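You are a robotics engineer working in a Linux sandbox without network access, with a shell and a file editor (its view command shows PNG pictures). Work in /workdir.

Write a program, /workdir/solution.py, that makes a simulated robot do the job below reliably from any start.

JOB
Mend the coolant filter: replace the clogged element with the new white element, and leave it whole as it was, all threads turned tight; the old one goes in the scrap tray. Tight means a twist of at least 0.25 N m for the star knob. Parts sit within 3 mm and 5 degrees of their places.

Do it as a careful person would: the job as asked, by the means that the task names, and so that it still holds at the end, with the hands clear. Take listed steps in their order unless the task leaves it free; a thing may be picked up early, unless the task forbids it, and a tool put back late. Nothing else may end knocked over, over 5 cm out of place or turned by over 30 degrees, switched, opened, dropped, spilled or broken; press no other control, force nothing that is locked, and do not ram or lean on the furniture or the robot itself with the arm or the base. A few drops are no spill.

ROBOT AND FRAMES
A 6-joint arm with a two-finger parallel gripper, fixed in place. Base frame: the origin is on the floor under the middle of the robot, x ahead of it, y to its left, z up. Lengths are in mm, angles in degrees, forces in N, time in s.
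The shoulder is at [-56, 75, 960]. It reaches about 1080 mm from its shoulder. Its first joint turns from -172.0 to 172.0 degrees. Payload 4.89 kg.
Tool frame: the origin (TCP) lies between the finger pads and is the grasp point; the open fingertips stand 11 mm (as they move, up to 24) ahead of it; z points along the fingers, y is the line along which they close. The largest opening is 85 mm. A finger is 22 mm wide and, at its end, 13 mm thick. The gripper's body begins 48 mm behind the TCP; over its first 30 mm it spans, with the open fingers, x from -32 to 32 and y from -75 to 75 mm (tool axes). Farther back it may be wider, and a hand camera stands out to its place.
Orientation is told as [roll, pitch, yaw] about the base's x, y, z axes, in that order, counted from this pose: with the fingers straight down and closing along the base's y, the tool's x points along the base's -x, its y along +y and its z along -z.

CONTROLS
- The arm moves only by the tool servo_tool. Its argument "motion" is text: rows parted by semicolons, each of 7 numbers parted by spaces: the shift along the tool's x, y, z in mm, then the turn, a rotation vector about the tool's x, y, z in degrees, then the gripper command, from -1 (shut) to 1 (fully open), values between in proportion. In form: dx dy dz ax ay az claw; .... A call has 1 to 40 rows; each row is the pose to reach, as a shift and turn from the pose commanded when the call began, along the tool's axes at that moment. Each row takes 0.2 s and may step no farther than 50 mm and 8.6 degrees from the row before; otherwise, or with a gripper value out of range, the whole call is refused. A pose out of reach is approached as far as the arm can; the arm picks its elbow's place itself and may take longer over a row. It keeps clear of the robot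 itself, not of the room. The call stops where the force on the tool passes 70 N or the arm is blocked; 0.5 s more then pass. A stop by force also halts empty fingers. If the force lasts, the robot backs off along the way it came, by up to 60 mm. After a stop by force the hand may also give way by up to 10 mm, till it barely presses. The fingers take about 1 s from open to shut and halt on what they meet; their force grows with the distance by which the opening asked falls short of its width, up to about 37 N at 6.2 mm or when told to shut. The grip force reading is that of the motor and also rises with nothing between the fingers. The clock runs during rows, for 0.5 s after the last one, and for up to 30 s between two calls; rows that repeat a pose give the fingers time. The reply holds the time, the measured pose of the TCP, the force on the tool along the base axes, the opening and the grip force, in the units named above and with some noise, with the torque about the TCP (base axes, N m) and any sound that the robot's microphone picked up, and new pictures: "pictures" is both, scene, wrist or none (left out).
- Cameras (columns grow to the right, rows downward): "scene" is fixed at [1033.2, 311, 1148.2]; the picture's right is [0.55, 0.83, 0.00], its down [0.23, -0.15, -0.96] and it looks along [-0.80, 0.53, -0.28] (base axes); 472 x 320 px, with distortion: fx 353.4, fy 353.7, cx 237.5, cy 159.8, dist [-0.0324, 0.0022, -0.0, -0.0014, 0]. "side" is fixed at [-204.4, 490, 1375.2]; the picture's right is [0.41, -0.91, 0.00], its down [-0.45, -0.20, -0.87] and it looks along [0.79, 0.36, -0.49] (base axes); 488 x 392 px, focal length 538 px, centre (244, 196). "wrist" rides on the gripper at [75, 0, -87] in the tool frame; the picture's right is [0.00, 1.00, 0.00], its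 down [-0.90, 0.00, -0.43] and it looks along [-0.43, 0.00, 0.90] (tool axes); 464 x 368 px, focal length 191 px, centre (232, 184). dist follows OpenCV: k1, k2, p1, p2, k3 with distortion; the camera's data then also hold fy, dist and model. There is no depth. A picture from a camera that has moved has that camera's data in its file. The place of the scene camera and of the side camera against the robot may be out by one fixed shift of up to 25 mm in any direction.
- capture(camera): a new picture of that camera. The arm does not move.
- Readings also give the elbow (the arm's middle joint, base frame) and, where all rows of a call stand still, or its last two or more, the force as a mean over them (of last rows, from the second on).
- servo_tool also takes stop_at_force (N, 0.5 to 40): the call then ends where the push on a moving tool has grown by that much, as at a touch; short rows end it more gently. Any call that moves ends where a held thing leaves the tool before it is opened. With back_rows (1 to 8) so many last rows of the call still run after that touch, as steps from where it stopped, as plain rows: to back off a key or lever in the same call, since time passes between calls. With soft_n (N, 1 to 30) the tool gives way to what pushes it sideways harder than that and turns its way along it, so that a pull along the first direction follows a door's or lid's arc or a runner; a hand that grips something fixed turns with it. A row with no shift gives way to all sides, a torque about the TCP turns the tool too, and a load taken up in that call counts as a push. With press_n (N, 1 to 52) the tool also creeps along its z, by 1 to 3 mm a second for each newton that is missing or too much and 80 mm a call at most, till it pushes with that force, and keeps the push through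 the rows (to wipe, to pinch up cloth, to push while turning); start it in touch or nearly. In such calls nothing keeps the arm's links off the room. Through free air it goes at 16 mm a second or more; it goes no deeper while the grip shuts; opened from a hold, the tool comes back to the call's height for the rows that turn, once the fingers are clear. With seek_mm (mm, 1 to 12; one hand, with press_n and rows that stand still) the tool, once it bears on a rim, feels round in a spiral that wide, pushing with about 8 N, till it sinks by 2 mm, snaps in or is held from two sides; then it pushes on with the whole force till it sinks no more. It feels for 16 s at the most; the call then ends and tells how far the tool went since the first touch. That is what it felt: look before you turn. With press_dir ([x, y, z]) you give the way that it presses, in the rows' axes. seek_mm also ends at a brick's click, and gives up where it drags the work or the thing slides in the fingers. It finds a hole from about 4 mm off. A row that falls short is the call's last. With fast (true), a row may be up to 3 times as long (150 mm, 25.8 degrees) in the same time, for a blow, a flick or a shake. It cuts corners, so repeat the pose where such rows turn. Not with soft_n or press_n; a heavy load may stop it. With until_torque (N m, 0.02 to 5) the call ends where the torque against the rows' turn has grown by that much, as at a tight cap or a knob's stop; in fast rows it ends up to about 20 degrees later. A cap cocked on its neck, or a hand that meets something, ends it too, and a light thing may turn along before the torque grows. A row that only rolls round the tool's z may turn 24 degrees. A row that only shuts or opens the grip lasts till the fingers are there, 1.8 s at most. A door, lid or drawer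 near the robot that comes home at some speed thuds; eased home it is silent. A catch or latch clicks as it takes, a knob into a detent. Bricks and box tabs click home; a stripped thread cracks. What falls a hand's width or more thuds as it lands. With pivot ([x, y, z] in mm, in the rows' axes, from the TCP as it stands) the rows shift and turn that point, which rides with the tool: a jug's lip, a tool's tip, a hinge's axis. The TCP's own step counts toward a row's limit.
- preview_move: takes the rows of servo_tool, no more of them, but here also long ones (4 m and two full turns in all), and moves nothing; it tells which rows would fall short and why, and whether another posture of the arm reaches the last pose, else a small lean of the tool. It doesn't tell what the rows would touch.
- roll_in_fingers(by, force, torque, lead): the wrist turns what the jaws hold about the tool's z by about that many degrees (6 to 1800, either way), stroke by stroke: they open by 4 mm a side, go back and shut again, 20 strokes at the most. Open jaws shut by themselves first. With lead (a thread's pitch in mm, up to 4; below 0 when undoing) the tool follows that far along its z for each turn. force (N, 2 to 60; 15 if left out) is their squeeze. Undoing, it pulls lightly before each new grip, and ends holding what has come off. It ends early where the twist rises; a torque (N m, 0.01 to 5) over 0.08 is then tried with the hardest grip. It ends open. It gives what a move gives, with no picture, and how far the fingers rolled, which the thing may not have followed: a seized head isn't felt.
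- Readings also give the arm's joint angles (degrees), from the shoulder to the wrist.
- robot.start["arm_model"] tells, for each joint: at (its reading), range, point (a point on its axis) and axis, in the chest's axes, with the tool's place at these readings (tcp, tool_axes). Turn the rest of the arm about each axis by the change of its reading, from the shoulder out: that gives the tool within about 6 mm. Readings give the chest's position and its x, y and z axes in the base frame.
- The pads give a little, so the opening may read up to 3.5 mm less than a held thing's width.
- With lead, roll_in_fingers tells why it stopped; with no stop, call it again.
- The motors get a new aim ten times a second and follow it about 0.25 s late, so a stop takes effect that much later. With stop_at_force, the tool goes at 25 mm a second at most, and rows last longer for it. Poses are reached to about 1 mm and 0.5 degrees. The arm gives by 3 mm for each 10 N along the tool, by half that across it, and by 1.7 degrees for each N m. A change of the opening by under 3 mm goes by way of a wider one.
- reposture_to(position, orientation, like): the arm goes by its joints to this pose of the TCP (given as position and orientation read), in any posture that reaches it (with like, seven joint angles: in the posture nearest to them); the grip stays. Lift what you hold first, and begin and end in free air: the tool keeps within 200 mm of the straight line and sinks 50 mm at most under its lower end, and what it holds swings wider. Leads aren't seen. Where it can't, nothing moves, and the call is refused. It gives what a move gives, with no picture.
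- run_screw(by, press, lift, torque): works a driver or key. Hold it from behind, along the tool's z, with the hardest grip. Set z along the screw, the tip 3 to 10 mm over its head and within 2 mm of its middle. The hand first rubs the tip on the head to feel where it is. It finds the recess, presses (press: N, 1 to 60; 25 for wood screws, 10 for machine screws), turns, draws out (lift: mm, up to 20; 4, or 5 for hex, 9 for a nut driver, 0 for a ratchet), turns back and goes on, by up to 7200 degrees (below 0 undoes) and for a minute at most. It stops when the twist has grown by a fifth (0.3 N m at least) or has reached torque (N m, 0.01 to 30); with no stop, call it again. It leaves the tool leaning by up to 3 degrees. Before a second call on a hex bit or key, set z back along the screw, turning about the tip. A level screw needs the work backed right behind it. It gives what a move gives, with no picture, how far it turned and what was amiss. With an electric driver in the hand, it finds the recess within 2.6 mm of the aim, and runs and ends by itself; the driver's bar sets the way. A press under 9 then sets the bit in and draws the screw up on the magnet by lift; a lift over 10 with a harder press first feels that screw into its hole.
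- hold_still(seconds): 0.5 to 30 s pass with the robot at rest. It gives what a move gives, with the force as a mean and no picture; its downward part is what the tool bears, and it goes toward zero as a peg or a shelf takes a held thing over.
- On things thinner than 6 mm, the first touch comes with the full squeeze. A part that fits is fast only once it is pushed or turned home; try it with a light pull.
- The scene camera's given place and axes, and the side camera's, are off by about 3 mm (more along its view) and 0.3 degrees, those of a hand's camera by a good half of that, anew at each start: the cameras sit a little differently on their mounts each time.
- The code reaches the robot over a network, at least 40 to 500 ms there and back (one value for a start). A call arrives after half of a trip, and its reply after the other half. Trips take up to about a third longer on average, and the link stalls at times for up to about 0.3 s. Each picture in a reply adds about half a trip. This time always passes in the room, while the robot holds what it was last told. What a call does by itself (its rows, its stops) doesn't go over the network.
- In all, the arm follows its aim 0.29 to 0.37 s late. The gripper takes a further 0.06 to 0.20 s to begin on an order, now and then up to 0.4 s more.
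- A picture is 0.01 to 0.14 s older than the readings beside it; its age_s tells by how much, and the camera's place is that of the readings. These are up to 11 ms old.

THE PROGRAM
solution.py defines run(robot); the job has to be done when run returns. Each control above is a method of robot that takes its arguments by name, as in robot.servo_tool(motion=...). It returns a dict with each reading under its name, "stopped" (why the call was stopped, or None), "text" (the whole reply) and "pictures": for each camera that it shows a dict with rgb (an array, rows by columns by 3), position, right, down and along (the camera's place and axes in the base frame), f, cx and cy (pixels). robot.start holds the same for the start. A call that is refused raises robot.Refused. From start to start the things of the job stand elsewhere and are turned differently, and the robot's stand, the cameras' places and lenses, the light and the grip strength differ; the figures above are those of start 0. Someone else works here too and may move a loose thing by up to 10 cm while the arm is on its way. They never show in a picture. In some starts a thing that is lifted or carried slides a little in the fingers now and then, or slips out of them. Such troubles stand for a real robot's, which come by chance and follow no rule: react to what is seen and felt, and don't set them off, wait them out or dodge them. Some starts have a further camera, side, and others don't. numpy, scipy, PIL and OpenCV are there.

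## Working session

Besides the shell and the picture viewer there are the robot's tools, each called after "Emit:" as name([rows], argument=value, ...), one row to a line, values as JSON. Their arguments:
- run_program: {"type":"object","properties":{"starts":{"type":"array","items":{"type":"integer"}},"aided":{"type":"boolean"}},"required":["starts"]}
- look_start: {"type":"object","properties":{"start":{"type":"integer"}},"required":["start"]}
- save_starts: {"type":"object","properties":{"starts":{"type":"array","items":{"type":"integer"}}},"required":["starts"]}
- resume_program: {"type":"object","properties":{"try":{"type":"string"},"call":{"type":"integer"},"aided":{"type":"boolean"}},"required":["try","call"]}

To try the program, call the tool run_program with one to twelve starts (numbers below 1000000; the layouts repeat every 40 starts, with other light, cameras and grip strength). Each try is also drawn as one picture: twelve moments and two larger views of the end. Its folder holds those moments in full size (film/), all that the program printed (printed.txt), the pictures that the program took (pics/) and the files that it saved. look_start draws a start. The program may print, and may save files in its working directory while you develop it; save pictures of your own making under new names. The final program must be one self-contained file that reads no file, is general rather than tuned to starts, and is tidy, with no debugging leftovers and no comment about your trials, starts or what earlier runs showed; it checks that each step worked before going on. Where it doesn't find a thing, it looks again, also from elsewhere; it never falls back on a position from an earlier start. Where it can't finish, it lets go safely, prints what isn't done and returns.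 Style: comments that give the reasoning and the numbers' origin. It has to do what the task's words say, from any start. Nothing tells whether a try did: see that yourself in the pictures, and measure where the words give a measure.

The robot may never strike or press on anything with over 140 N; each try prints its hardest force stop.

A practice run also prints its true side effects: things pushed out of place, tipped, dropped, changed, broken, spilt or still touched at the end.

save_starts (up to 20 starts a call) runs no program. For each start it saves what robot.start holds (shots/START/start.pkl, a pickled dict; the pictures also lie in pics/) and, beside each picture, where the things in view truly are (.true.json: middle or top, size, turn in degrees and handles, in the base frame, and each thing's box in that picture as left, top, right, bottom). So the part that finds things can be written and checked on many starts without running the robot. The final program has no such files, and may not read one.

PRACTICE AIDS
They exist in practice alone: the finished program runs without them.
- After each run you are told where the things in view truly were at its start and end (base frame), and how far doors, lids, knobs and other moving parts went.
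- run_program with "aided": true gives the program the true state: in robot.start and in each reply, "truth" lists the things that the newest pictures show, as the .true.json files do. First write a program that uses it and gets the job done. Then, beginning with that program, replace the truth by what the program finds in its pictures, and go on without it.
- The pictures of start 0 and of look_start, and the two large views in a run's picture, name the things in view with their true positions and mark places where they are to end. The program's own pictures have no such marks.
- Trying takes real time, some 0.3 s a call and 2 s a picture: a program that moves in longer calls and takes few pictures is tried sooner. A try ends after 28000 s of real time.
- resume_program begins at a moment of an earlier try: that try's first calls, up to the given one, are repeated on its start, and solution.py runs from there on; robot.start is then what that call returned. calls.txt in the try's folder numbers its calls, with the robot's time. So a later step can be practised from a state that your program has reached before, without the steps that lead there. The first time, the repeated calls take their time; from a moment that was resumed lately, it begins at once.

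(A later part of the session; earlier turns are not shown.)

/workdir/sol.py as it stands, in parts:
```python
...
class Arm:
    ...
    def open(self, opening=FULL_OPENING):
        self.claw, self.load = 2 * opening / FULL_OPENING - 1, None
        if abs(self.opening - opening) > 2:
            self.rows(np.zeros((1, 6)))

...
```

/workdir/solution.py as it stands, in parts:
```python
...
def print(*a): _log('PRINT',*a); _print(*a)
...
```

```bash
cd /workdir && sed -n 860,1316p sol.py
```

```text
    def survey(self, point, swing, sought):
        """Look over the bench round a point, and note which of the other parts have been moved."""
        scene = self.scene
        view = self.look_at(at_height(point, scene.bench), 440, swing)
        self.first_survey = self.first_survey or view
        scene.map_bench(view)
        scene.find_tray(view, scene.tray)
        for part in scene.parts:
            if part is not sought and part.top is not None and not part.on_rod:
                if not scene.find(view, part, part.foot, 9):
                    scene.find(view, part, part.foot, 130)
        return view

    def examine(self, part):
        """Tell from three sides how a part lies that may have fallen; False if it is not there."""
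        scene, views = self.scene, []
        for swing in (0, 120, -120):
            with suppress(Mishap):      # a view may be out of reach
                views.append(self.look_at(part.foot, 310, swing, lean=-10))
        if len(views) > 1:
            scene.map_bench(*views)
            propped = () if part is self.knob else (60, 75, 105, 120)   # one end on the block or the tray
            reach = 24 + part.height * (1 - part.head)      # its body may lie either way from its head
            # Clutter may fit from one side or two; the part itself fits somewhat from all.
            if (scene.find_anyhow(views, part, scene.footholds(part, part.foot, reach), propped)
                    and all(view.match(part.shape, part.top[None], part.frame)[0] > 0.1 for view in views)):
                return True
        scene.ruled_out.append(part.foot)
        return False

    def locate(self, part, wary=False):
        """Find a part: near where it last was, then from other sides, then all over the bench.
        One look from afar is not trusted when wary, for a dropped knob, which looks the same upside
        down, or for a collet off its spot, whose ring looks much the same lying."""
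        scene, views = self.scene, []
        last = scene.axis if part.top is None else part.foot
        ring = circle(180, 4) @ turn(UP * (self.arm.bearing(scene.axis) + 45))
        for point, swing in [(last, 0), (last, 90), (last, -90)] + [(scene.axis + way, 0) for way in ring]:
            try:
                views = [self.survey(point, swing, part), *views[:2]]
            except Mishap as mishap:
                print(f'Looking for the {part.name}: {mishap}.')
                continue
            found = scene.find(views[0], part, point, 130) or scene.find(views[0], part, point, 280)
            sure = found and (part.on_rod or not (wary or part is self.knob and part.upset or part.astray > 6))
            if not found and len(views) == 3:
                found = scene.find_anyhow(views, part, scene.newly_covered(views, part, point, 280))
            if sure or found and self.examine(part):
                scene.ruled_out.clear()
                return
            part.upset = True
        raise Stuck(f'the {part.name} was not found')

    def seated(self, part):
        """Whether the part is home on the rod, by a close and slanting look at its top. That tells
        the height to about 2 mm; a part caught on the rod's tip stands 10 mm high or more."""
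        arm, scene = self.arm, self.scene
        if not part.on_rod:
            return False
        hover = at_height(scene.axis, max(part.top[2] + HOVER, scene.bench + ROD_TOP + 20))
        if np.linalg.norm(arm.tcp - hover) > 15:
            self.travel(hover, hand(arm.bearing(scene.axis)))
        return (scene.find(arm.look(), part, scene.axis, 0) and part.on_rod
                and part.top[2] < scene.bench + part.seat + 5)

    # ---- gripping and carrying

    def take(self, part, tcp, tool):
        arm = self.arm
        if arm.move(tcp, tool, touch=6):
            self.bumps.append((tcp, tool))
            raise Mishap('the open hand touched something')
        arm.shut(part.width)
        # Shutting centres the part between the pads and sets it parallel to them.
        frame, between_pads = arm.tool.T @ part.frame, np.array([1, 0, 1])
        self.held, self.held_top = part, (part.top - arm.tcp) @ arm.tool * between_pads
        self.held_frame = turn(np.degrees(np.cross(frame[:, 2], unit(frame[:, 2] * between_pads)))) @ frame

    def grip(self, part, goals):
        """Grip an upright part by its top, leaning the hand if it or a goal is far away."""
        arm, scene = self.arm, self.scene
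        bearing, spin = arm.bearing(part.top), part.spin

        def serves(lean):
            return all(arm.reaches(at_height(goal, self.carrying_height(part)), hand(arm.bearing(goal), lean))
                       for goal in goals)

        def tcp_for(tool):
            return part.top - UP * part.depth

        yaws, leans = any_yaw(bearing), list(filter(serves, LEANS)) or LEANS[-1:]
        if part is self.knob and part.on_rod:   # across two flats, with room to turn it loose
            yaws, leans = [bearing - STROKE / 2 + wrap(spin - bearing + STROKE / 2, 60)], [0]
        elif part is self.knob:
            yaws = bearing + wrap(spin - bearing, 60) + np.arange(0, 360, 60)
            with suppress(Mishap):      # only a knob held square can be screwed on, so lean only at need
                self.posture(part, tcp_for, yaws, [0], least_room=4)
                leans = [0]
        _, tool = self.posture(part, tcp_for, yaws, leans)
        arm.open(part.opening)
        self.travel(part.top + UP * HOVER, tool)
        view, foot = arm.look(), part.foot
        if not scene.find(view, part, foot, 12) or apart(part.foot, foot) > 10:
            scene.find(view, part, foot, 130)
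            raise Mishap('it is no longer where it was')
        if part.on_rod and apart(part.top, scene.axis) > 3:     # askew: closing along its lean rights it
            arm.open()
            tool = turn(UP * wrap(heading(part.top - scene.axis) - heading(tool[:, 1]), 180)) @ tool
        if part.on_rod:
            part.top, part.frame = at_height(scene.axis, part.top[2]), turn(UP * part.spin)
        self.take(part, tcp_for(tool), turn(UP * wrap(part.spin - spin, 60)) @ tool)
        part.upset = False

    def grip_fallen(self, part):
        """Grip a fallen part by its middle. The hand leans in from the side of the part's top, so
        that leaning as far the other way turns it by a right angle. Where there is no room for
        that, it comes from above, to lay the part somewhere better."""
        # Where a finger has met something beside the middle, it tries nearer to either end. Of a
        # part that stands on its head it takes only 30 mm, as more would reach the knuckles.
        bumps, length = sum(apart(place, part.foot) < 50 for place, _ in self.bumps), part.shape.length
        along = max(length * part.head * (0.5, 0.25, 0.75)[bumps % 3], -part.frame[2, 2] * length - 30)
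        middle = part.top - part.frame[:, 2] * along

        def tcp_for(tool):      # the fingertips stand 22 mm ahead; their lower corner stays 4 mm up
            tcp = middle - 11 * tool[:, 2]
            corner = tcp[2] + 22 * tool[2, 2] - 11 * abs(tool[2, 0])
            return tcp + UP * max(part.foot[2] + 4 - corner, 0)

        # Upside down, any side will do that puts the pads on two of the knob's tips.
        yaws = [heading(part.frame[:, 2])] if part.tilt < 135 else part.spin + np.arange(30, 390, 60)
        try:
            tcp, tool = self.posture(part, tcp_for, yaws, [min(part.tilt / 2, MOST_LEAN)], least_room=0)
        except Mishap:
            self.scene.cramped.append(part.foot)
            tcp, tool = self.posture(part, tcp_for, [*yaws, yaws[0] + 180], LEANS)
        self.arm.open(part.opening)
        self.travel(tcp + UP * 50, tool)
        self.take(part, tcp, tool)

    def follow(self):
        """Note where the held part now is."""
        self.held.top = self.arm.tcp + self.arm.tool @ self.held_top
        self.held.frame = self.arm.tool @ self.held_frame
        self.held.last_held = self.held.frame[:, 2]

    def check_hold(self):
        """Measure how far the part has slid in the fingers, which it does under its own weight."""
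        part, view = self.held, self.arm.look()
        self.follow()
        slides = np.arange(-20, 40, 0.5)
        scores = view.match(part.shape, part.top - slides[:, None] * UP, part.frame)
        slide = slides[scores.argmax()]
        if part.upright and abs(slide) > 2.5 and scores.max() > 0.3:    # less is within the fit's error
            part.top = part.top - slide * UP
            self.held_top = (part.top - view.tcp) @ view.tool
        view.hide(part.shape, part.top, part.frame)
        return view

    def held_lean(self):
        """The lean of the hand at which the held part is upright."""
        x, _, z = self.held_frame[:, 2]
        return np.degrees(np.arctan2(x, -z))

    def place_top(self, top, tool=None, **options):
        """Move the held part's top to a point."""
        tool = self.arm.tool if tool is None else tool
        try:
            return self.arm.move(top - tool @ self.held_top, tool, **options)
        finally:
            self.follow()

    def lift(self):
        """Raise the held part to carrying height, and further if it has slid on the way."""
        for _ in range(2):
            self.rise(self.carrying_height(self.held, self.arm.tool))
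            self.check_hold()
            if self.held.foot[2] > self.scene.bench + CARRY - 8:
                return

    def resting_posture(self, foot, yaws, lean, least_room=-np.inf):
        """The TCP and the tool axes with which the held part would rest on a spot."""
        def tcp_for(tool):
            return foot + self.held.resting(tool @ self.held_frame) - tool @ self.held_top

        return self.posture(self.held, tcp_for, yaws, [lean], least_room)

    def carry(self, foot, yaws, lean):
        """Bring the held part over the spot where it is to rest, and look down."""
        tcp, tool = self.resting_posture(foot, yaws, lean)
        self.place_top(at_height(tcp, self.carrying_height(self.held, tool)) + tool @ self.held_top, tool)
        return self.check_hold()

    def release(self):
        part, self.held = self.held, None
        self.arm.open(part.opening)
        self.rise(max(part.top[2] + HOVER, self.arm.tcp[2] + 20))

    def set_down(self, foot):
        """Lower the held part onto a point until it is felt to stand, and let go."""
        part = self.held
        top = foot + part.resting(part.frame)
        if not self.place_top(top - UP * 8, touch=4):
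            raise Mishap('nothing was felt under it')
        self.check_hold()
        if part.top[2] > top[2] + 9:
            self.scene.cramped.append(foot)
            raise Mishap('something is in its way')
        part.on_rod = False
        self.release()

    # ---- what is done with a held part

    def can_lean_in(self, foot, toward):
        """Whether the hand could lean in to the held part if that lay there, its top that way."""
        part, tool = self.held, hand(toward, MOST_LEAN)
        tcp = foot + UP * part.width / 2 - 11 * tool[:, 2]
        return self.scene.clearance(part, tcp, tool) > 8 and self.attainable(part, tcp, tool)

    def berth(self, near, radius, lean, lying):
        """A parking place and the hand's yaw there. If possible it leaves the hand room to let go,
        and to lean in again where the part is left lying."""
        arm, scene = self.arm, self.scene
        spare = arm.span(self.carrying_height(self.canister)) - apart(scene.cells, arm.foot)
        for choosy, foot in product((True, False), scene.parking_places(self.held, radius, spare, near)):
            yaws = any_yaw(arm.bearing(foot))
            if lying and choosy:
                yaws = [way + 180 * (self.held_lean() > 0) for way in yaws if self.can_lean_in(foot, way)]
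            with suppress(Mishap):
                return foot, yaw_of(self.resting_posture(foot, yaws, lean, 4 if choosy else -np.inf)[1])
        raise Mishap('there is no room for it on the bench')

    def park(self):
        """Set the held part on bare bench: upright, or as near to that as the hand can lean."""
        scene, part, square_on = self.scene, self.held, self.held_lean()
        tilt = next((tilt for tilt in (0, *part.rests) if abs(square_on) - tilt < MOST_LEAN + 5), part.rests[-1])
        radius = max(part.width, part.height if tilt % 180 else 0) / 2
        foot, lean = scene.axis, square_on - np.sign(square_on) * tilt
        for _ in range(2):      # twice if something has been put there meanwhile
            foot, yaw = self.berth(foot, radius, lean, lying=tilt > 0)
            scene.map_bench(self.carry(foot, [yaw], lean))
            if scene.room(foot) > radius + 5:
                break
        self.place_top(foot + part.resting(part.frame) + UP * 60, step=25)
        self.set_down(foot)

    def put_back(self):
        part = self.held
        self.carry(part.home, any_yaw(self.arm.bearing(part.home)), self.held_lean())
        self.place_top(part.home + UP * (part.height + 60), step=25)
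        self.set_down(part.home)

    def scrap(self):
        scene, part = self.scene, self.held
        for _ in range(3):
            aim = scene.tray
            scene.find_tray(self.carry(aim, any_yaw(self.arm.bearing(aim)), self.held_lean()), aim)
            if apart(scene.tray, aim) < 25:     # the element has 35 mm to spare on each side
                self.place_top(aim + UP * (part.height + TRAY_RIM + 30), step=25)
                if scene.find_tray(self.check_hold(), aim) and apart(scene.tray, aim) < 25:
                    return self.set_down(aim + UP * TRAY_FLOOR)
                self.lift()
        raise Mishap('the tray was not under it')

    def thread_on_rod(self, stop):
        """Lower the held part over the rod until its top is at the height stop, feeling for the
        hole where it bears on the rod's tip or on the seat's rim."""
        scene, part = self.scene, self.held
        self.place_top(scene.axis + UP * (ROD_TOP + part.height + 8), step=15, touch=6)
        line = scene.axis
        for _ in range(4):
            self.place_top(at_height(line, scene.bench + stop - 5), touch=6)
            self.check_hold()
            part.on_rod = True
            if part.top[2] < scene.bench + stop + 2:
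                return
            self.arm.seek()
            self.follow()
            line = part.top
            if part.top[2] < scene.bench + stop + 5:    # pressed home; a part on the tip is 10 higher
                return
        raise Mishap('it does not go down over the rod')

    def fit(self):
        """Put the held part on the rod, the canister facing as it did."""
        arm, axis, part = self.arm, self.scene.axis, self.held
        yaw = yaw_of(arm.tool) - part.spin if part is self.canister else arm.bearing(axis)
        self.carry(axis + UP * (part.seat - part.height), any_yaw(yaw), self.held_lean())
        self.thread_on_rod(part.seat)
        self.release()

    # ---- the knob's thread

    def regrip_knob(self, sense, z):
        """Swing the open hand back for another stroke (sense +1 tightens, -1 loosens)."""
        arm, axis = self.arm, self.scene.axis
        arm.open(self.knob.opening)
        swing = wrap(yaw_of(arm.tool) - arm.bearing(axis))
        arm.roll(60 * round((swing - sense * STROKE / 2) / 60))
        if np.linalg.norm(arm.tcp - at_height(axis, z)) > 1.8:     # more than the arm's own play
            arm.move(at_height(axis, z), hand(yaw_of(arm.tool)))
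        arm.shut(self.knob.width)

    def knob_is_loose(self):
        """Pull lightly. The arm gives 1.5 mm under the 5 N, so only a far longer rise counts."""
        start = self.arm.tcp[2]
        pull = [(0, 0, -rise, 0, 0, 0) for rise in np.arange(1.5, 9.1, 1.5)]
        return not self.arm.rows(pull, stop_at_force=5)['stopped'] and self.arm.tcp[2] > start + 6

    def unscrew(self):
        arm, self.twist = self.arm, 0.
        z = self.knob.top[2] - self.knob.depth
        for _ in range(16):     # 13 mm of thread, more than the rod stands out of the canister
            arm.roll(-STROKE, PITCH)
            if self.knob_is_loose():
                # Turning about the rod has also centred the knob along the pads.
                self.held_top = (at_height(self.scene.axis, arm.tcp[2] + self.knob.depth) - arm.tcp) @ arm.tool
                return
            z += PITCH * STROKE / 360
            self.regrip_knob(-1, z)
        self.release()
        raise Stuck('the knob does not come off')

    def screw_on(self):
        arm, scene, knob = self.arm, self.scene, self.knob
        if abs(self.held_lean()) > 3:
            raise Mishap('it is not square in the fingers')
        self.carry(scene.axis + UP * ROD_TOP, [arm.bearing(scene.axis) + STROKE / 2], 0)
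        self.thread_on_rod(knob.seat + 7)   # where its thread begins to bear
        z, stops = knob.top[2] - knob.depth, 0
        arm.roll(STROKE, PITCH, until_torque=0.3, press_n=4)    # the push helps the thread to catch
        if self.knob_is_loose():
            raise Mishap('its thread did not catch')
        self.held = None
        for _ in range(16):
            z = max(z - PITCH * STROKE / 360, scene.bench + knob.seat - knob.depth)
            self.regrip_knob(1, z)
            # The stop comes late by about 0.15 N m, so the knob ends near 0.45 N m.
            stops += arm.roll(STROKE, PITCH, until_torque=0.3)
            self.twist = arm.twist if stops else 0.
            if self.twist > TIGHT or stops > 2:
                break
        self.held, knob.top = knob, at_height(scene.axis, z + knob.depth)
        self.release()

    # ---- the steps

    def recover(self):
        """After a mishap: park what is still held, unless it is the knob on its thread; then open
        the hand and draw it away."""
        arm, part = self.arm, self.held
        try:
            if part and arm.load and (part is not self.knob or self.knob_is_loose()):
                self.lift()
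                self.park()
        except Mishap as mishap:
            print(f'Setting the {part.name} aside: {mishap}.')
            with suppress(Mishap):      # at least let go only when it rests on something
                if arm.load:
                    self.place_top(at_height(part.top, self.scene.bench), touch=4)
        self.held = None
        if arm.claw < 0:
            arm.open(max(arm.opening + 12, self.knob.opening) if arm.opening < 70 else FULL_OPENING)
        self.rise(self.scene.bench + TRAVEL)

    def stand_up(self, part):
        """Turn a fallen part by up to a right angle at a time, until it stands or is lost from view."""
        for _ in range(3):
            self.grip_fallen(part)
            self.lift()
            self.park()
            still_lies = not part.upright and self.examine(part) and not part.upright
            if not still_lies:
                return

    def bring(self, part, put, arrived, goals):
        """Handle a part until a look shows that it has arrived."""
        for attempt in range(ATTEMPTS):
            try:
                self.locate(part, wary=attempt > 1)
                if arrived(part):
                    return
                if not part.upright:
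                    self.stand_up(part)
                    continue
                self.grip(part, goals())
                if part is self.knob and part.on_rod:
                    self.unscrew()
                self.lift()
                put()
                if self.scene.find(self.arm.look(), part, part.foot, 12) and arrived(part):
                    return
            except Mishap as mishap:
                print(f'The {part.name}: {mishap}; looking again.')
                part.upset = self.troubled = True
                self.recover()
        raise Stuck(f'{ATTEMPTS} attempts with the {part.name} failed')

    def stand_up_collets(self):
        """A falling part may have knocked over a collet; the first survey shows where each stood."""
        scene = self.scene

        def at_home(part):      # the 5 cm allowed, less a margin for the sighting
            return part.upright and part.astray < 40

        for collet in make_collets() if self.troubled else []:
            if scene.find(self.first_survey, collet, scene.axis, 280):
                collet.home = collet.foot
                scene.parts.append(collet)
                self.bring(collet, self.put_back, at_home, lambda: [collet.home])

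    def steps(self):
        scene = self.scene

        def aside(part):
            return not part.on_rod

        def scrapped(part):
            return not part.on_rod and scene.in_tray(part.foot)

        def fastened(part):
            return self.twist > TIGHT and self.seated(part)

        def filter_only():
            return [scene.axis]

        def tray_and_beyond():      # the tray is loose, so it may get farther away
            return [scene.tray + 50 * unit((scene.tray - self.arm.foot) * FLAT)]

        def scrap_clogged():
            self.bring(self.clogged, self.scrap, scrapped, tray_and_beyond)

        return [('find the filter', self.find_filter),
                ('find the white element', lambda: self.locate(self.white)),
                ('take off the knob', lambda: self.bring(self.knob, self.park, aside, list)),
                ('take off the canister', lambda: self.bring(self.canister, self.park, aside, list)),
                ('scrap the clogged element', scrap_clogged),
                ('fit the white element', lambda: self.bring(self.white, self.fit, self.seated, filter_only)),
                ('fit the canister', lambda: self.bring(self.canister, self.fit, self.seated, filter_only)),
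                ('tighten the knob', lambda: self.bring(self.knob, self.screw_on, fastened, filter_only)),
                ('check that the clogged element is still in the tray', scrap_clogged),
                ('check that the collets still stand', self.stand_up_collets)]


def run(robot):
    job = Job(robot)
    steps = job.steps()
    try:
        while steps:
            steps[0][1]()
            steps.pop(0)
        print(f'The filter is mended; the knob was tightened with {job.twist:.2f} N m.')
    except (Stuck, Mishap, robot.Refused) as reason:
        print(f'Stopped, as {reason}. Not done: {", ".join(name for name, _ in steps)}.')
    try:
        job.recover()
    except (Mishap, robot.Refused) as reason:
        print(f'The hand could not be drawn away: {reason}.')
```

```bash
cd /workdir && cp sol.py sol_v7.py && cp sol.py solution.py && python -c "import ast;ast.parse(open('solution.py').read());import solution;print('ok')" && grep -n -i "truth\|open(\|pickle\|debug\|imwrite" solution.py | head; python -m pyflakes solution.py 2>&1 | head
```

```text
ok
474:    def open(self, opening=FULL_OPENING):
959:        arm.open(part.opening)
966:            arm.open()
995:        self.arm.open(part.opening)
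1054:        self.arm.open(part.opening)
1155:        arm.open(self.knob.opening)
1221:            arm.open(max(arm.opening + 12, self.knob.opening) if arm.opening < 70 else FULL_OPENING)
python3.13: No module named pyflakes
```

Emit:
run_program(starts=[40002,41005,42017,43021,44022,45024,46025,47026,48027,49028,50029,51030])

```text
start 40002: the program ran to its end; ended at 444 s after 215 calls; force stops 0; side effects: none; picture: runs/042_start40002/film.png
truly, at the start (base frame, mm): white element middle [258.0, 619.0, 776.0], turned -84.0 degrees; filter canister middle [430.0, 645.0, 827.0], turned 0.0 degrees; star knob middle [430.0, 645.0, 887.0], turned 0.0 degrees; filter scrap tray top [600.0, 655.0, 744.0], turned 0.0 degrees
truly, at the end (base frame, mm): white element middle [429.0, 645.0, 822.0], turned -81.0 degrees; filter canister middle [430.0, 646.0, 827.0], turned -4.0 degrees; star knob middle [430.0, 645.0, 887.0], turned -153.0 degrees; clogged element middle [599.0, 660.0, 780.0], turned -9.0 degrees; filter scrap tray top [600.0, 655.0, 744.0], turned 0.0 degrees; scrap tray middle [600.0, 655.0, 755.0], turned 0.0 degrees; yellow-ringed collet middle [515.0, 845.0, 760.0], turned -2.0 degrees
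The filter is mended; the knob was tightened with 0.37 N m.

start 41005: the program ran to its end; ended at 472 s after 215 calls; force stops 0; side effects: none; picture: runs/042_start41005/film.png
truly, at the start (base frame, mm): white element middle [652.0, 137.0, 776.0], turned 2.0 degrees; filter canister middle [725.0, 187.0, 827.0], turned -45.0 degrees; star knob middle [725.0, 187.0, 887.0], turned -45.0 degrees; filter scrap tray top [852.0, 74.0, 744.0], turned -45.0 degrees; black air tube middle [528.0, 401.0, 743.0]; green air tube middle [481.0, 455.0, 743.0]; black tube plug middle [610.0, 509.0, 747.0], turned -45.0 degrees; green tube plug middle [585.0, 533.0, 747.0], turned -45.0 degrees; black tube plug middle [636.0, 482.0, 747.0], turned -45.0 degrees; green tube plug middle [559.0, 560.0, 747.0], turned -45.0 degrees; red-ringed collet middle [714.0, 396.0, 760.0], turned -47.0 degrees
truly, at the end (base frame, mm): white element middle [724.0, 186.0, 822.0], turned 5.0 degrees; filter canister middle [724.0, 187.0, 827.0], turned -44.0 degrees; star knob middle [725.0, 187.0, 887.0], turned 162.0 degrees; clogged element middle [854.0, 78.0, 780.0], turned -55.0 degrees; filter scrap tray top [852.0, 74.0, 744.0], turned -45.0 degrees; scrap tray middle [852.0, 74.0, 755.0], turned -45.0 degrees; yellow-ringed collet middle [926.0, 269.0, 760.0], turned -47.0 degrees
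The filter is mended; the knob was tightened with 0.41 N m.

start 42017: the program ran to its end; ended at 680 s after 289 calls; force stops 0; side effects: none; picture: runs/042_start42017/film.png
truly, at the start (base frame, mm): white element middle [387.0, 802.0, 776.0], turned -142.0 degrees; filter canister middle [380.0, 645.0, 827.0], turned 0.0 degrees; star knob middle [380.0, 645.0, 887.0], turned 0.0 degrees; filter scrap tray top [550.0, 655.0, 744.0], turned 0.0 degrees
truly, at the end (base frame, mm): white element middle [380.0, 645.0, 822.0], turned -154.0 degrees; filter canister middle [380.0, 645.0, 827.0], turned 35.0 degrees; star knob middle [380.0, 645.0, 887.0], turned -151.0 degrees; clogged element middle [546.0, 657.0, 780.0], turned -14.0 degrees; filter scrap tray top [550.0, 655.0, 744.0], turned 0.0 degrees; yellow-ringed collet middle [465.0, 845.0, 760.0], turned -2.0 degrees; filter leaflet middle [438.0, 1011.0, 873.0], turned -2.0 degrees; scrap tray middle [550.0, 655.0, 755.0], turned 0.0 degrees; red-ringed collet middle [225.0, 785.0, 760.0], turned -2.0 degrees
The canister: it slipped out of the fingers; looking again.
The white element: it slipped out of the fingers; looking again.
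The filter is mended; the knob was tightened with 0.48 N m.

start 43021: the program ran to its end; ended at 651 s after 295 calls; force stops 0; side effects: none; picture: runs/042_start43021/film.png
truly, at the start (base frame, mm): white element middle [532.0, 726.0, 776.0], turned -33.0 degrees; filter canister middle [530.0, 595.0, 827.0], turned 0.0 degrees; star knob middle [530.0, 595.0, 887.0], turned 0.0 degrees; filter scrap tray top [700.0, 605.0, 744.0], turned 0.0 degrees
truly, at the end (base frame, mm): white element middle [530.0, 594.0, 822.0], turned -23.0 degrees; filter canister middle [530.0, 595.0, 827.0], turned 158.0 degrees; star knob middle [530.0, 595.0, 887.0], turned -161.0 degrees; clogged element middle [699.0, 604.0, 780.0], turned -8.0 degrees; filter scrap tray top [701.0, 605.0, 744.0], turned 0.0 degrees; yellow-ringed collet middle [615.0, 795.0, 760.0], turned -2.0 degrees; filter leaflet middle [593.0, 956.0, 873.0], turned -1.0 degrees; red-ringed collet middle [375.0, 735.0, 760.0], turned -2.0 degrees; scrap tray middle [701.0, 605.0, 755.0], turned 0.0 degrees; black tube plug middle [259.0, 741.0, 747.0], turned 0.0 degrees
The canister: it slipped out of the fingers; looking again.
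The canister: it slipped out of the fingers; looking again.
The canister: it slipped out of the fingers; looking again.
The filter is mended; the knob was tightened with 0.35 N m.

start 44022: the program ran to its end; ended at 392 s after 216 calls; force stops 0; side effects: none; picture: runs/042_start44022/film.png
truly, at the start (base frame, mm): white element middle [192.0, 722.0, 776.0], turned 141.0 degrees; filter canister middle [380.0, 745.0, 827.0], turned 0.0 degrees; star knob middle [380.0, 745.0, 887.0], turned 0.0 degrees; filter scrap tray top [550.0, 755.0, 744.0], turned 0.0 degrees
truly, at the end (base frame, mm): white element middle [381.0, 745.0, 822.0], turned 143.0 degrees; filter canister middle [380.0, 746.0, 827.0], turned -8.0 degrees; star knob middle [380.0, 745.0, 887.0], turned -148.0 degrees; clogged element middle [551.0, 757.0, 780.0], turned -10.0 degrees; filter scrap tray top [550.0, 755.0, 744.0], turned 0.0 degrees; scrap tray middle [550.0, 755.0, 755.0], turned 0.0 degrees; yellow-ringed collet middle [465.0, 945.0, 760.0], turned -2.0 degrees
The filter is mended; the knob was tightened with 0.42 N m.

start 45024: the program ran to its end; ended at 452 s after 218 calls; force stops 0; side effects: none; picture: runs/042_start45024/film.png
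truly, at the start (base frame, mm): white element middle [487.0, 567.0, 776.0], turned 24.0 degrees; filter canister middle [430.0, 645.0, 827.0], turned 0.0 degrees; star knob middle [430.0, 645.0, 887.0], turned 0.0 degrees; filter scrap tray top [600.0, 655.0, 744.0], turned 0.0 degrees; black air tube middle [140.0, 657.0, 743.0]
truly, at the end (base frame, mm): white element middle [431.0, 645.0, 822.0], turned -164.0 degrees; filter canister middle [430.0, 645.0, 827.0], turned 0.0 degrees; star knob middle [430.0, 645.0, 887.0], turned -157.0 degrees; clogged element middle [596.0, 656.0, 780.0], turned -9.0 degrees; filter scrap tray top [600.0, 655.0, 744.0], turned 0.0 degrees; scrap tray middle [600.0, 655.0, 755.0], turned 0.0 degrees; yellow-ringed collet middle [515.0, 845.0, 760.0], turned -2.0 degrees
The filter is mended; the knob was tightened with 0.51 N m.

start 46025: the program ran to its end; ended at 398 s after 215 calls; force stops 0; side effects: none; picture: runs/042_start46025/film.png
truly, at the start (base frame, mm): white element middle [432.0, 714.0, 776.0], turned 80.0 degrees; filter canister middle [530.0, 645.0, 827.0], turned 0.0 degrees; star knob middle [530.0, 645.0, 887.0], turned 0.0 degrees; filter scrap tray top [700.0, 655.0, 744.0], turned 0.0 degrees
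truly, at the end (base frame, mm): white element middle [530.0, 644.0, 822.0], turned 56.0 degrees; filter canister middle [530.0, 645.0, 827.0], turned 0.0 degrees; star knob middle [530.0, 645.0, 887.0], turned -161.0 degrees; clogged element middle [697.0, 657.0, 780.0], turned -7.0 degrees; filter scrap tray top [701.0, 655.0, 744.0], turned 0.0 degrees; scrap tray middle [701.0, 655.0, 755.0], turned 0.0 degrees; yellow-ringed collet middle [615.0, 845.0, 760.0], turned -2.0 degrees; red-ringed collet middle [375.0, 785.0, 760.0], turned -2.0 degrees
The filter is mended; the knob was tightened with 0.43 N m.

start 47026: the program ran to its end; ended at 410 s after 215 calls; force stops 0; side effects: none; picture: runs/042_start47026/film.png
truly, at the start (base frame, mm): white element middle [392.0, 784.0, 776.0], turned 91.0 degrees; filter canister middle [380.0, 695.0, 827.0], turned 0.0 degrees; star knob middle [380.0, 695.0, 887.0], turned 0.0 degrees; filter scrap tray top [550.0, 705.0, 744.0], turned 0.0 degrees
truly, at the end (base frame, mm): white element middle [380.0, 694.0, 822.0], turned 105.0 degrees; filter canister middle [381.0, 696.0, 827.0], turned 0.0 degrees; star knob middle [380.0, 695.0, 887.0], turned -149.0 degrees; clogged element middle [547.0, 709.0, 780.0], turned -15.0 degrees; filter scrap tray top [550.0, 705.0, 744.0], turned 0.0 degrees; scrap tray middle [550.0, 705.0, 755.0], turned 0.0 degrees; yellow-ringed collet middle [465.0, 895.0, 760.0], turned -2.0 degrees
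The filter is mended; the knob was tightened with 0.41 N m.

start 48027: the program ran to its end; ended at 416 s after 218 calls; force stops 0; side effects: none; picture: runs/042_start48027/film.png
truly, at the start (base frame, mm): white element middle [420.0, 638.0, 776.0], turned -115.0 degrees; filter canister middle [430.0, 745.0, 827.0], turned 0.0 degrees; star knob middle [430.0, 745.0, 887.0], turned 0.0 degrees; filter scrap tray top [600.0, 755.0, 744.0], turned 0.0 degrees
truly, at the end (base frame, mm): white element middle [430.0, 745.0, 822.0], turned -111.0 degrees; filter canister middle [430.0, 744.0, 827.0], turned 1.0 degrees; star knob middle [430.0, 745.0, 887.0], turned -151.0 degrees; clogged element middle [600.0, 754.0, 780.0], turned -9.0 degrees; filter scrap tray top [600.0, 755.0, 744.0], turned 0.0 degrees; scrap tray middle [600.0, 755.0, 755.0], turned 0.0 degrees; yellow-ringed collet middle [515.0, 945.0, 760.0], turned -2.0 degrees
The filter is mended; the knob was tightened with 0.43 N m.

start 49028: the program ran to its end; ended at 407 s after 214 calls; force stops 0; side effects: none; picture: runs/042_start49028/film.png
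truly, at the start (base frame, mm): white element middle [387.0, 736.0, 776.0], turned -108.0 degrees; filter canister middle [380.0, 595.0, 827.0], turned 0.0 degrees; star knob middle [380.0, 595.0, 887.0], turned 0.0 degrees; filter scrap tray top [550.0, 605.0, 744.0], turned 0.0 degrees; black air tube middle [90.0, 607.0, 743.0]; green air tube middle [18.0, 612.0, 743.0]; black tube plug middle [109.0, 741.0, 747.0], turned 0.0 degrees; black tube plug middle [71.0, 741.0, 747.0], turned 0.0 degrees; green tube plug middle [37.0, 741.0, 747.0], turned 0.0 degrees; red-ringed collet middle [225.0, 735.0, 760.0], turned -2.0 degrees; green tube plug middle [-1.0, 741.0, 747.0], turned 0.0 degrees
truly, at the end (base frame, mm): white element middle [381.0, 596.0, 822.0], turned -112.0 degrees; filter canister middle [379.0, 595.0, 827.0], turned 1.0 degrees; star knob middle [380.0, 595.0, 887.0], turned -153.0 degrees; clogged element middle [546.0, 607.0, 780.0], turned -10.0 degrees; filter scrap tray top [550.0, 605.0, 744.0], turned 0.0 degrees; scrap tray middle [550.0, 605.0, 755.0], turned 0.0 degrees; yellow-ringed collet middle [465.0, 795.0, 760.0], turned -2.0 degrees
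The filter is mended; the knob was tightened with 0.42 N m.

start 50029: the program ran to its end; ended at 467 s after 216 calls; force stops 0; side effects: none; picture: runs/042_start50029/film.png
truly, at the start (base frame, mm): white element middle [549.0, -501.0, 776.0], turned -53.0 degrees; filter canister middle [645.0, -480.0, 827.0], turned -90.0 degrees; star knob middle [645.0, -480.0, 887.0], turned -90.0 degrees; filter scrap tray top [655.0, -650.0, 744.0], turned -90.0 degrees; green air tube middle [662.0, -118.0, 743.0]; black air tube middle [657.0, -190.0, 743.0]; green tube plug middle [791.0, -99.0, 747.0], turned -90.0 degrees; green tube plug middle [791.0, -137.0, 747.0], turned -90.0 degrees; black tube plug middle [791.0, -171.0, 747.0], turned -90.0 degrees; black tube plug middle [791.0, -209.0, 747.0], turned -90.0 degrees
truly, at the end (base frame, mm): white element middle [645.0, -481.0, 822.0], turned -48.0 degrees; filter canister middle [645.0, -480.0, 827.0], turned -89.0 degrees; star knob middle [645.0, -480.0, 887.0], turned -134.0 degrees; clogged element middle [656.0, -649.0, 780.0], turned -96.0 degrees; filter scrap tray top [655.0, -650.0, 744.0], turned -90.0 degrees; scrap tray middle [655.0, -650.0, 755.0], turned -90.0 degrees; yellow-ringed collet middle [845.0, -565.0, 760.0], turned -92.0 degrees; red-ringed collet middle [785.0, -325.0, 760.0], turned -92.0 degrees
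The filter is mended; the knob was tightened with 0.44 N m.

start 51030: the program ran to its end; ended at 416 s after 214 calls; force stops 0; side effects: none; picture: runs/042_start51030/film.png
truly, at the start (base frame, mm): white element middle [614.0, 382.0, 776.0], turned -122.0 degrees; filter canister middle [760.0, 223.0, 827.0], turned -45.0 degrees; star knob middle [760.0, 223.0, 887.0], turned -45.0 degrees; filter scrap tray top [887.0, 110.0, 744.0], turned -45.0 degrees
truly, at the end (base frame, mm): white element middle [760.0, 222.0, 822.0], turned -123.0 degrees; filter canister middle [761.0, 223.0, 827.0], turned -46.0 degrees; star knob middle [760.0, 223.0, 887.0], turned 164.0 degrees; clogged element middle [885.0, 113.0, 780.0], turned -55.0 degrees; filter scrap tray top [889.0, 110.0, 744.0], turned -45.0 degrees; scrap tray middle [889.0, 110.0, 755.0], turned -45.0 degrees; yellow-ringed collet middle [962.0, 304.0, 760.0], turned -47.0 degrees
The filter is mended; the knob was tightened with 0.39 N m.
```

View /workdir/runs/042_start43021/film.png

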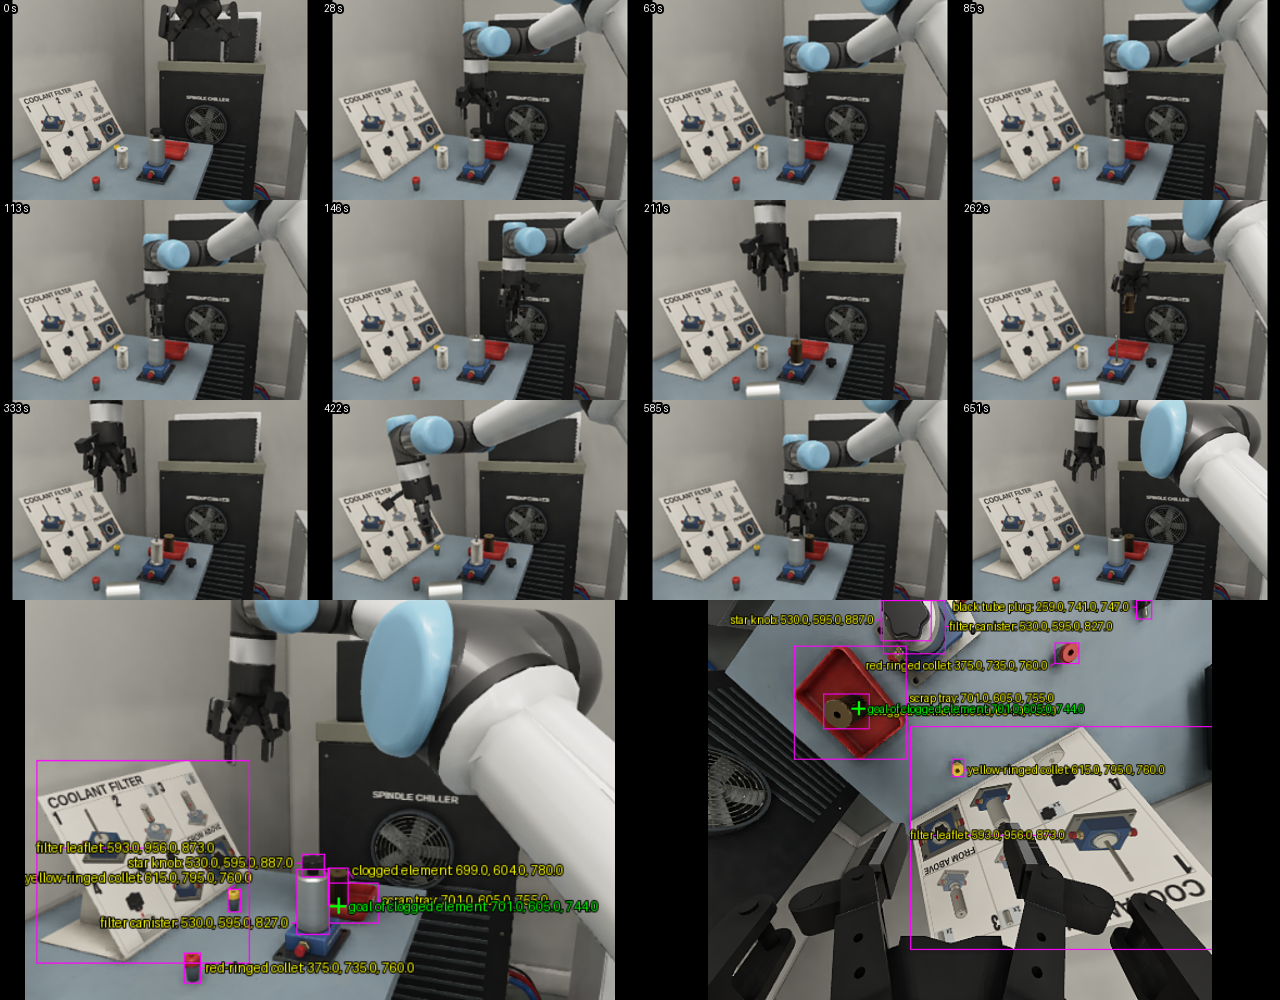

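View /workdir/runs/042_start42017/film.png

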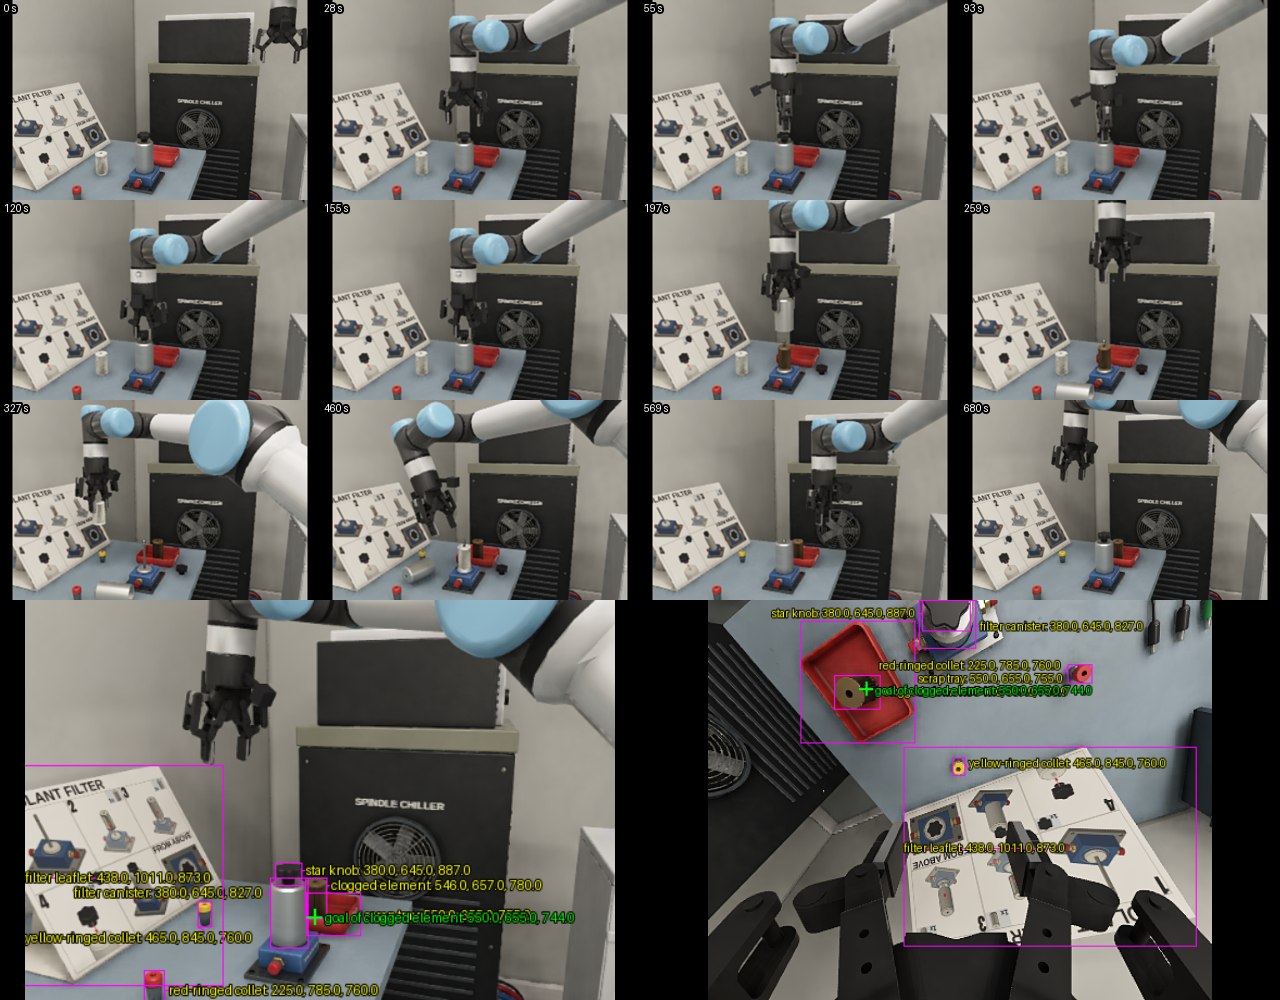

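```bash
cd /workdir && ls runs/042_start43021 && cat runs/042_start43021/printed.txt && ls runs/042_start43021/film && head -5 runs/042_start43021/calls.txt
```

```text
calls.txt
film
film.png
pics
printed.txt
solution.py
The canister: it slipped out of the fingers; looking again.
The canister: it slipped out of the fingers; looking again.
The canister: it slipped out of the fingers; looking again.
The filter is mended; the knob was tightened with 0.35 N m.
00_0s.png
01_28s.png
02_63s.png
03_85s.png
04_113s.png
05_146s.png
06_211s.png
07_262s.png
08_333s.png
09_422s.png
10_585s.png
11_651s.png
1 2.8 s servo_tool
2 3.7 s servo_tool
3 9.0 s servo_tool
4 9.9 s servo_tool
5 13.9 s servo_tool
```

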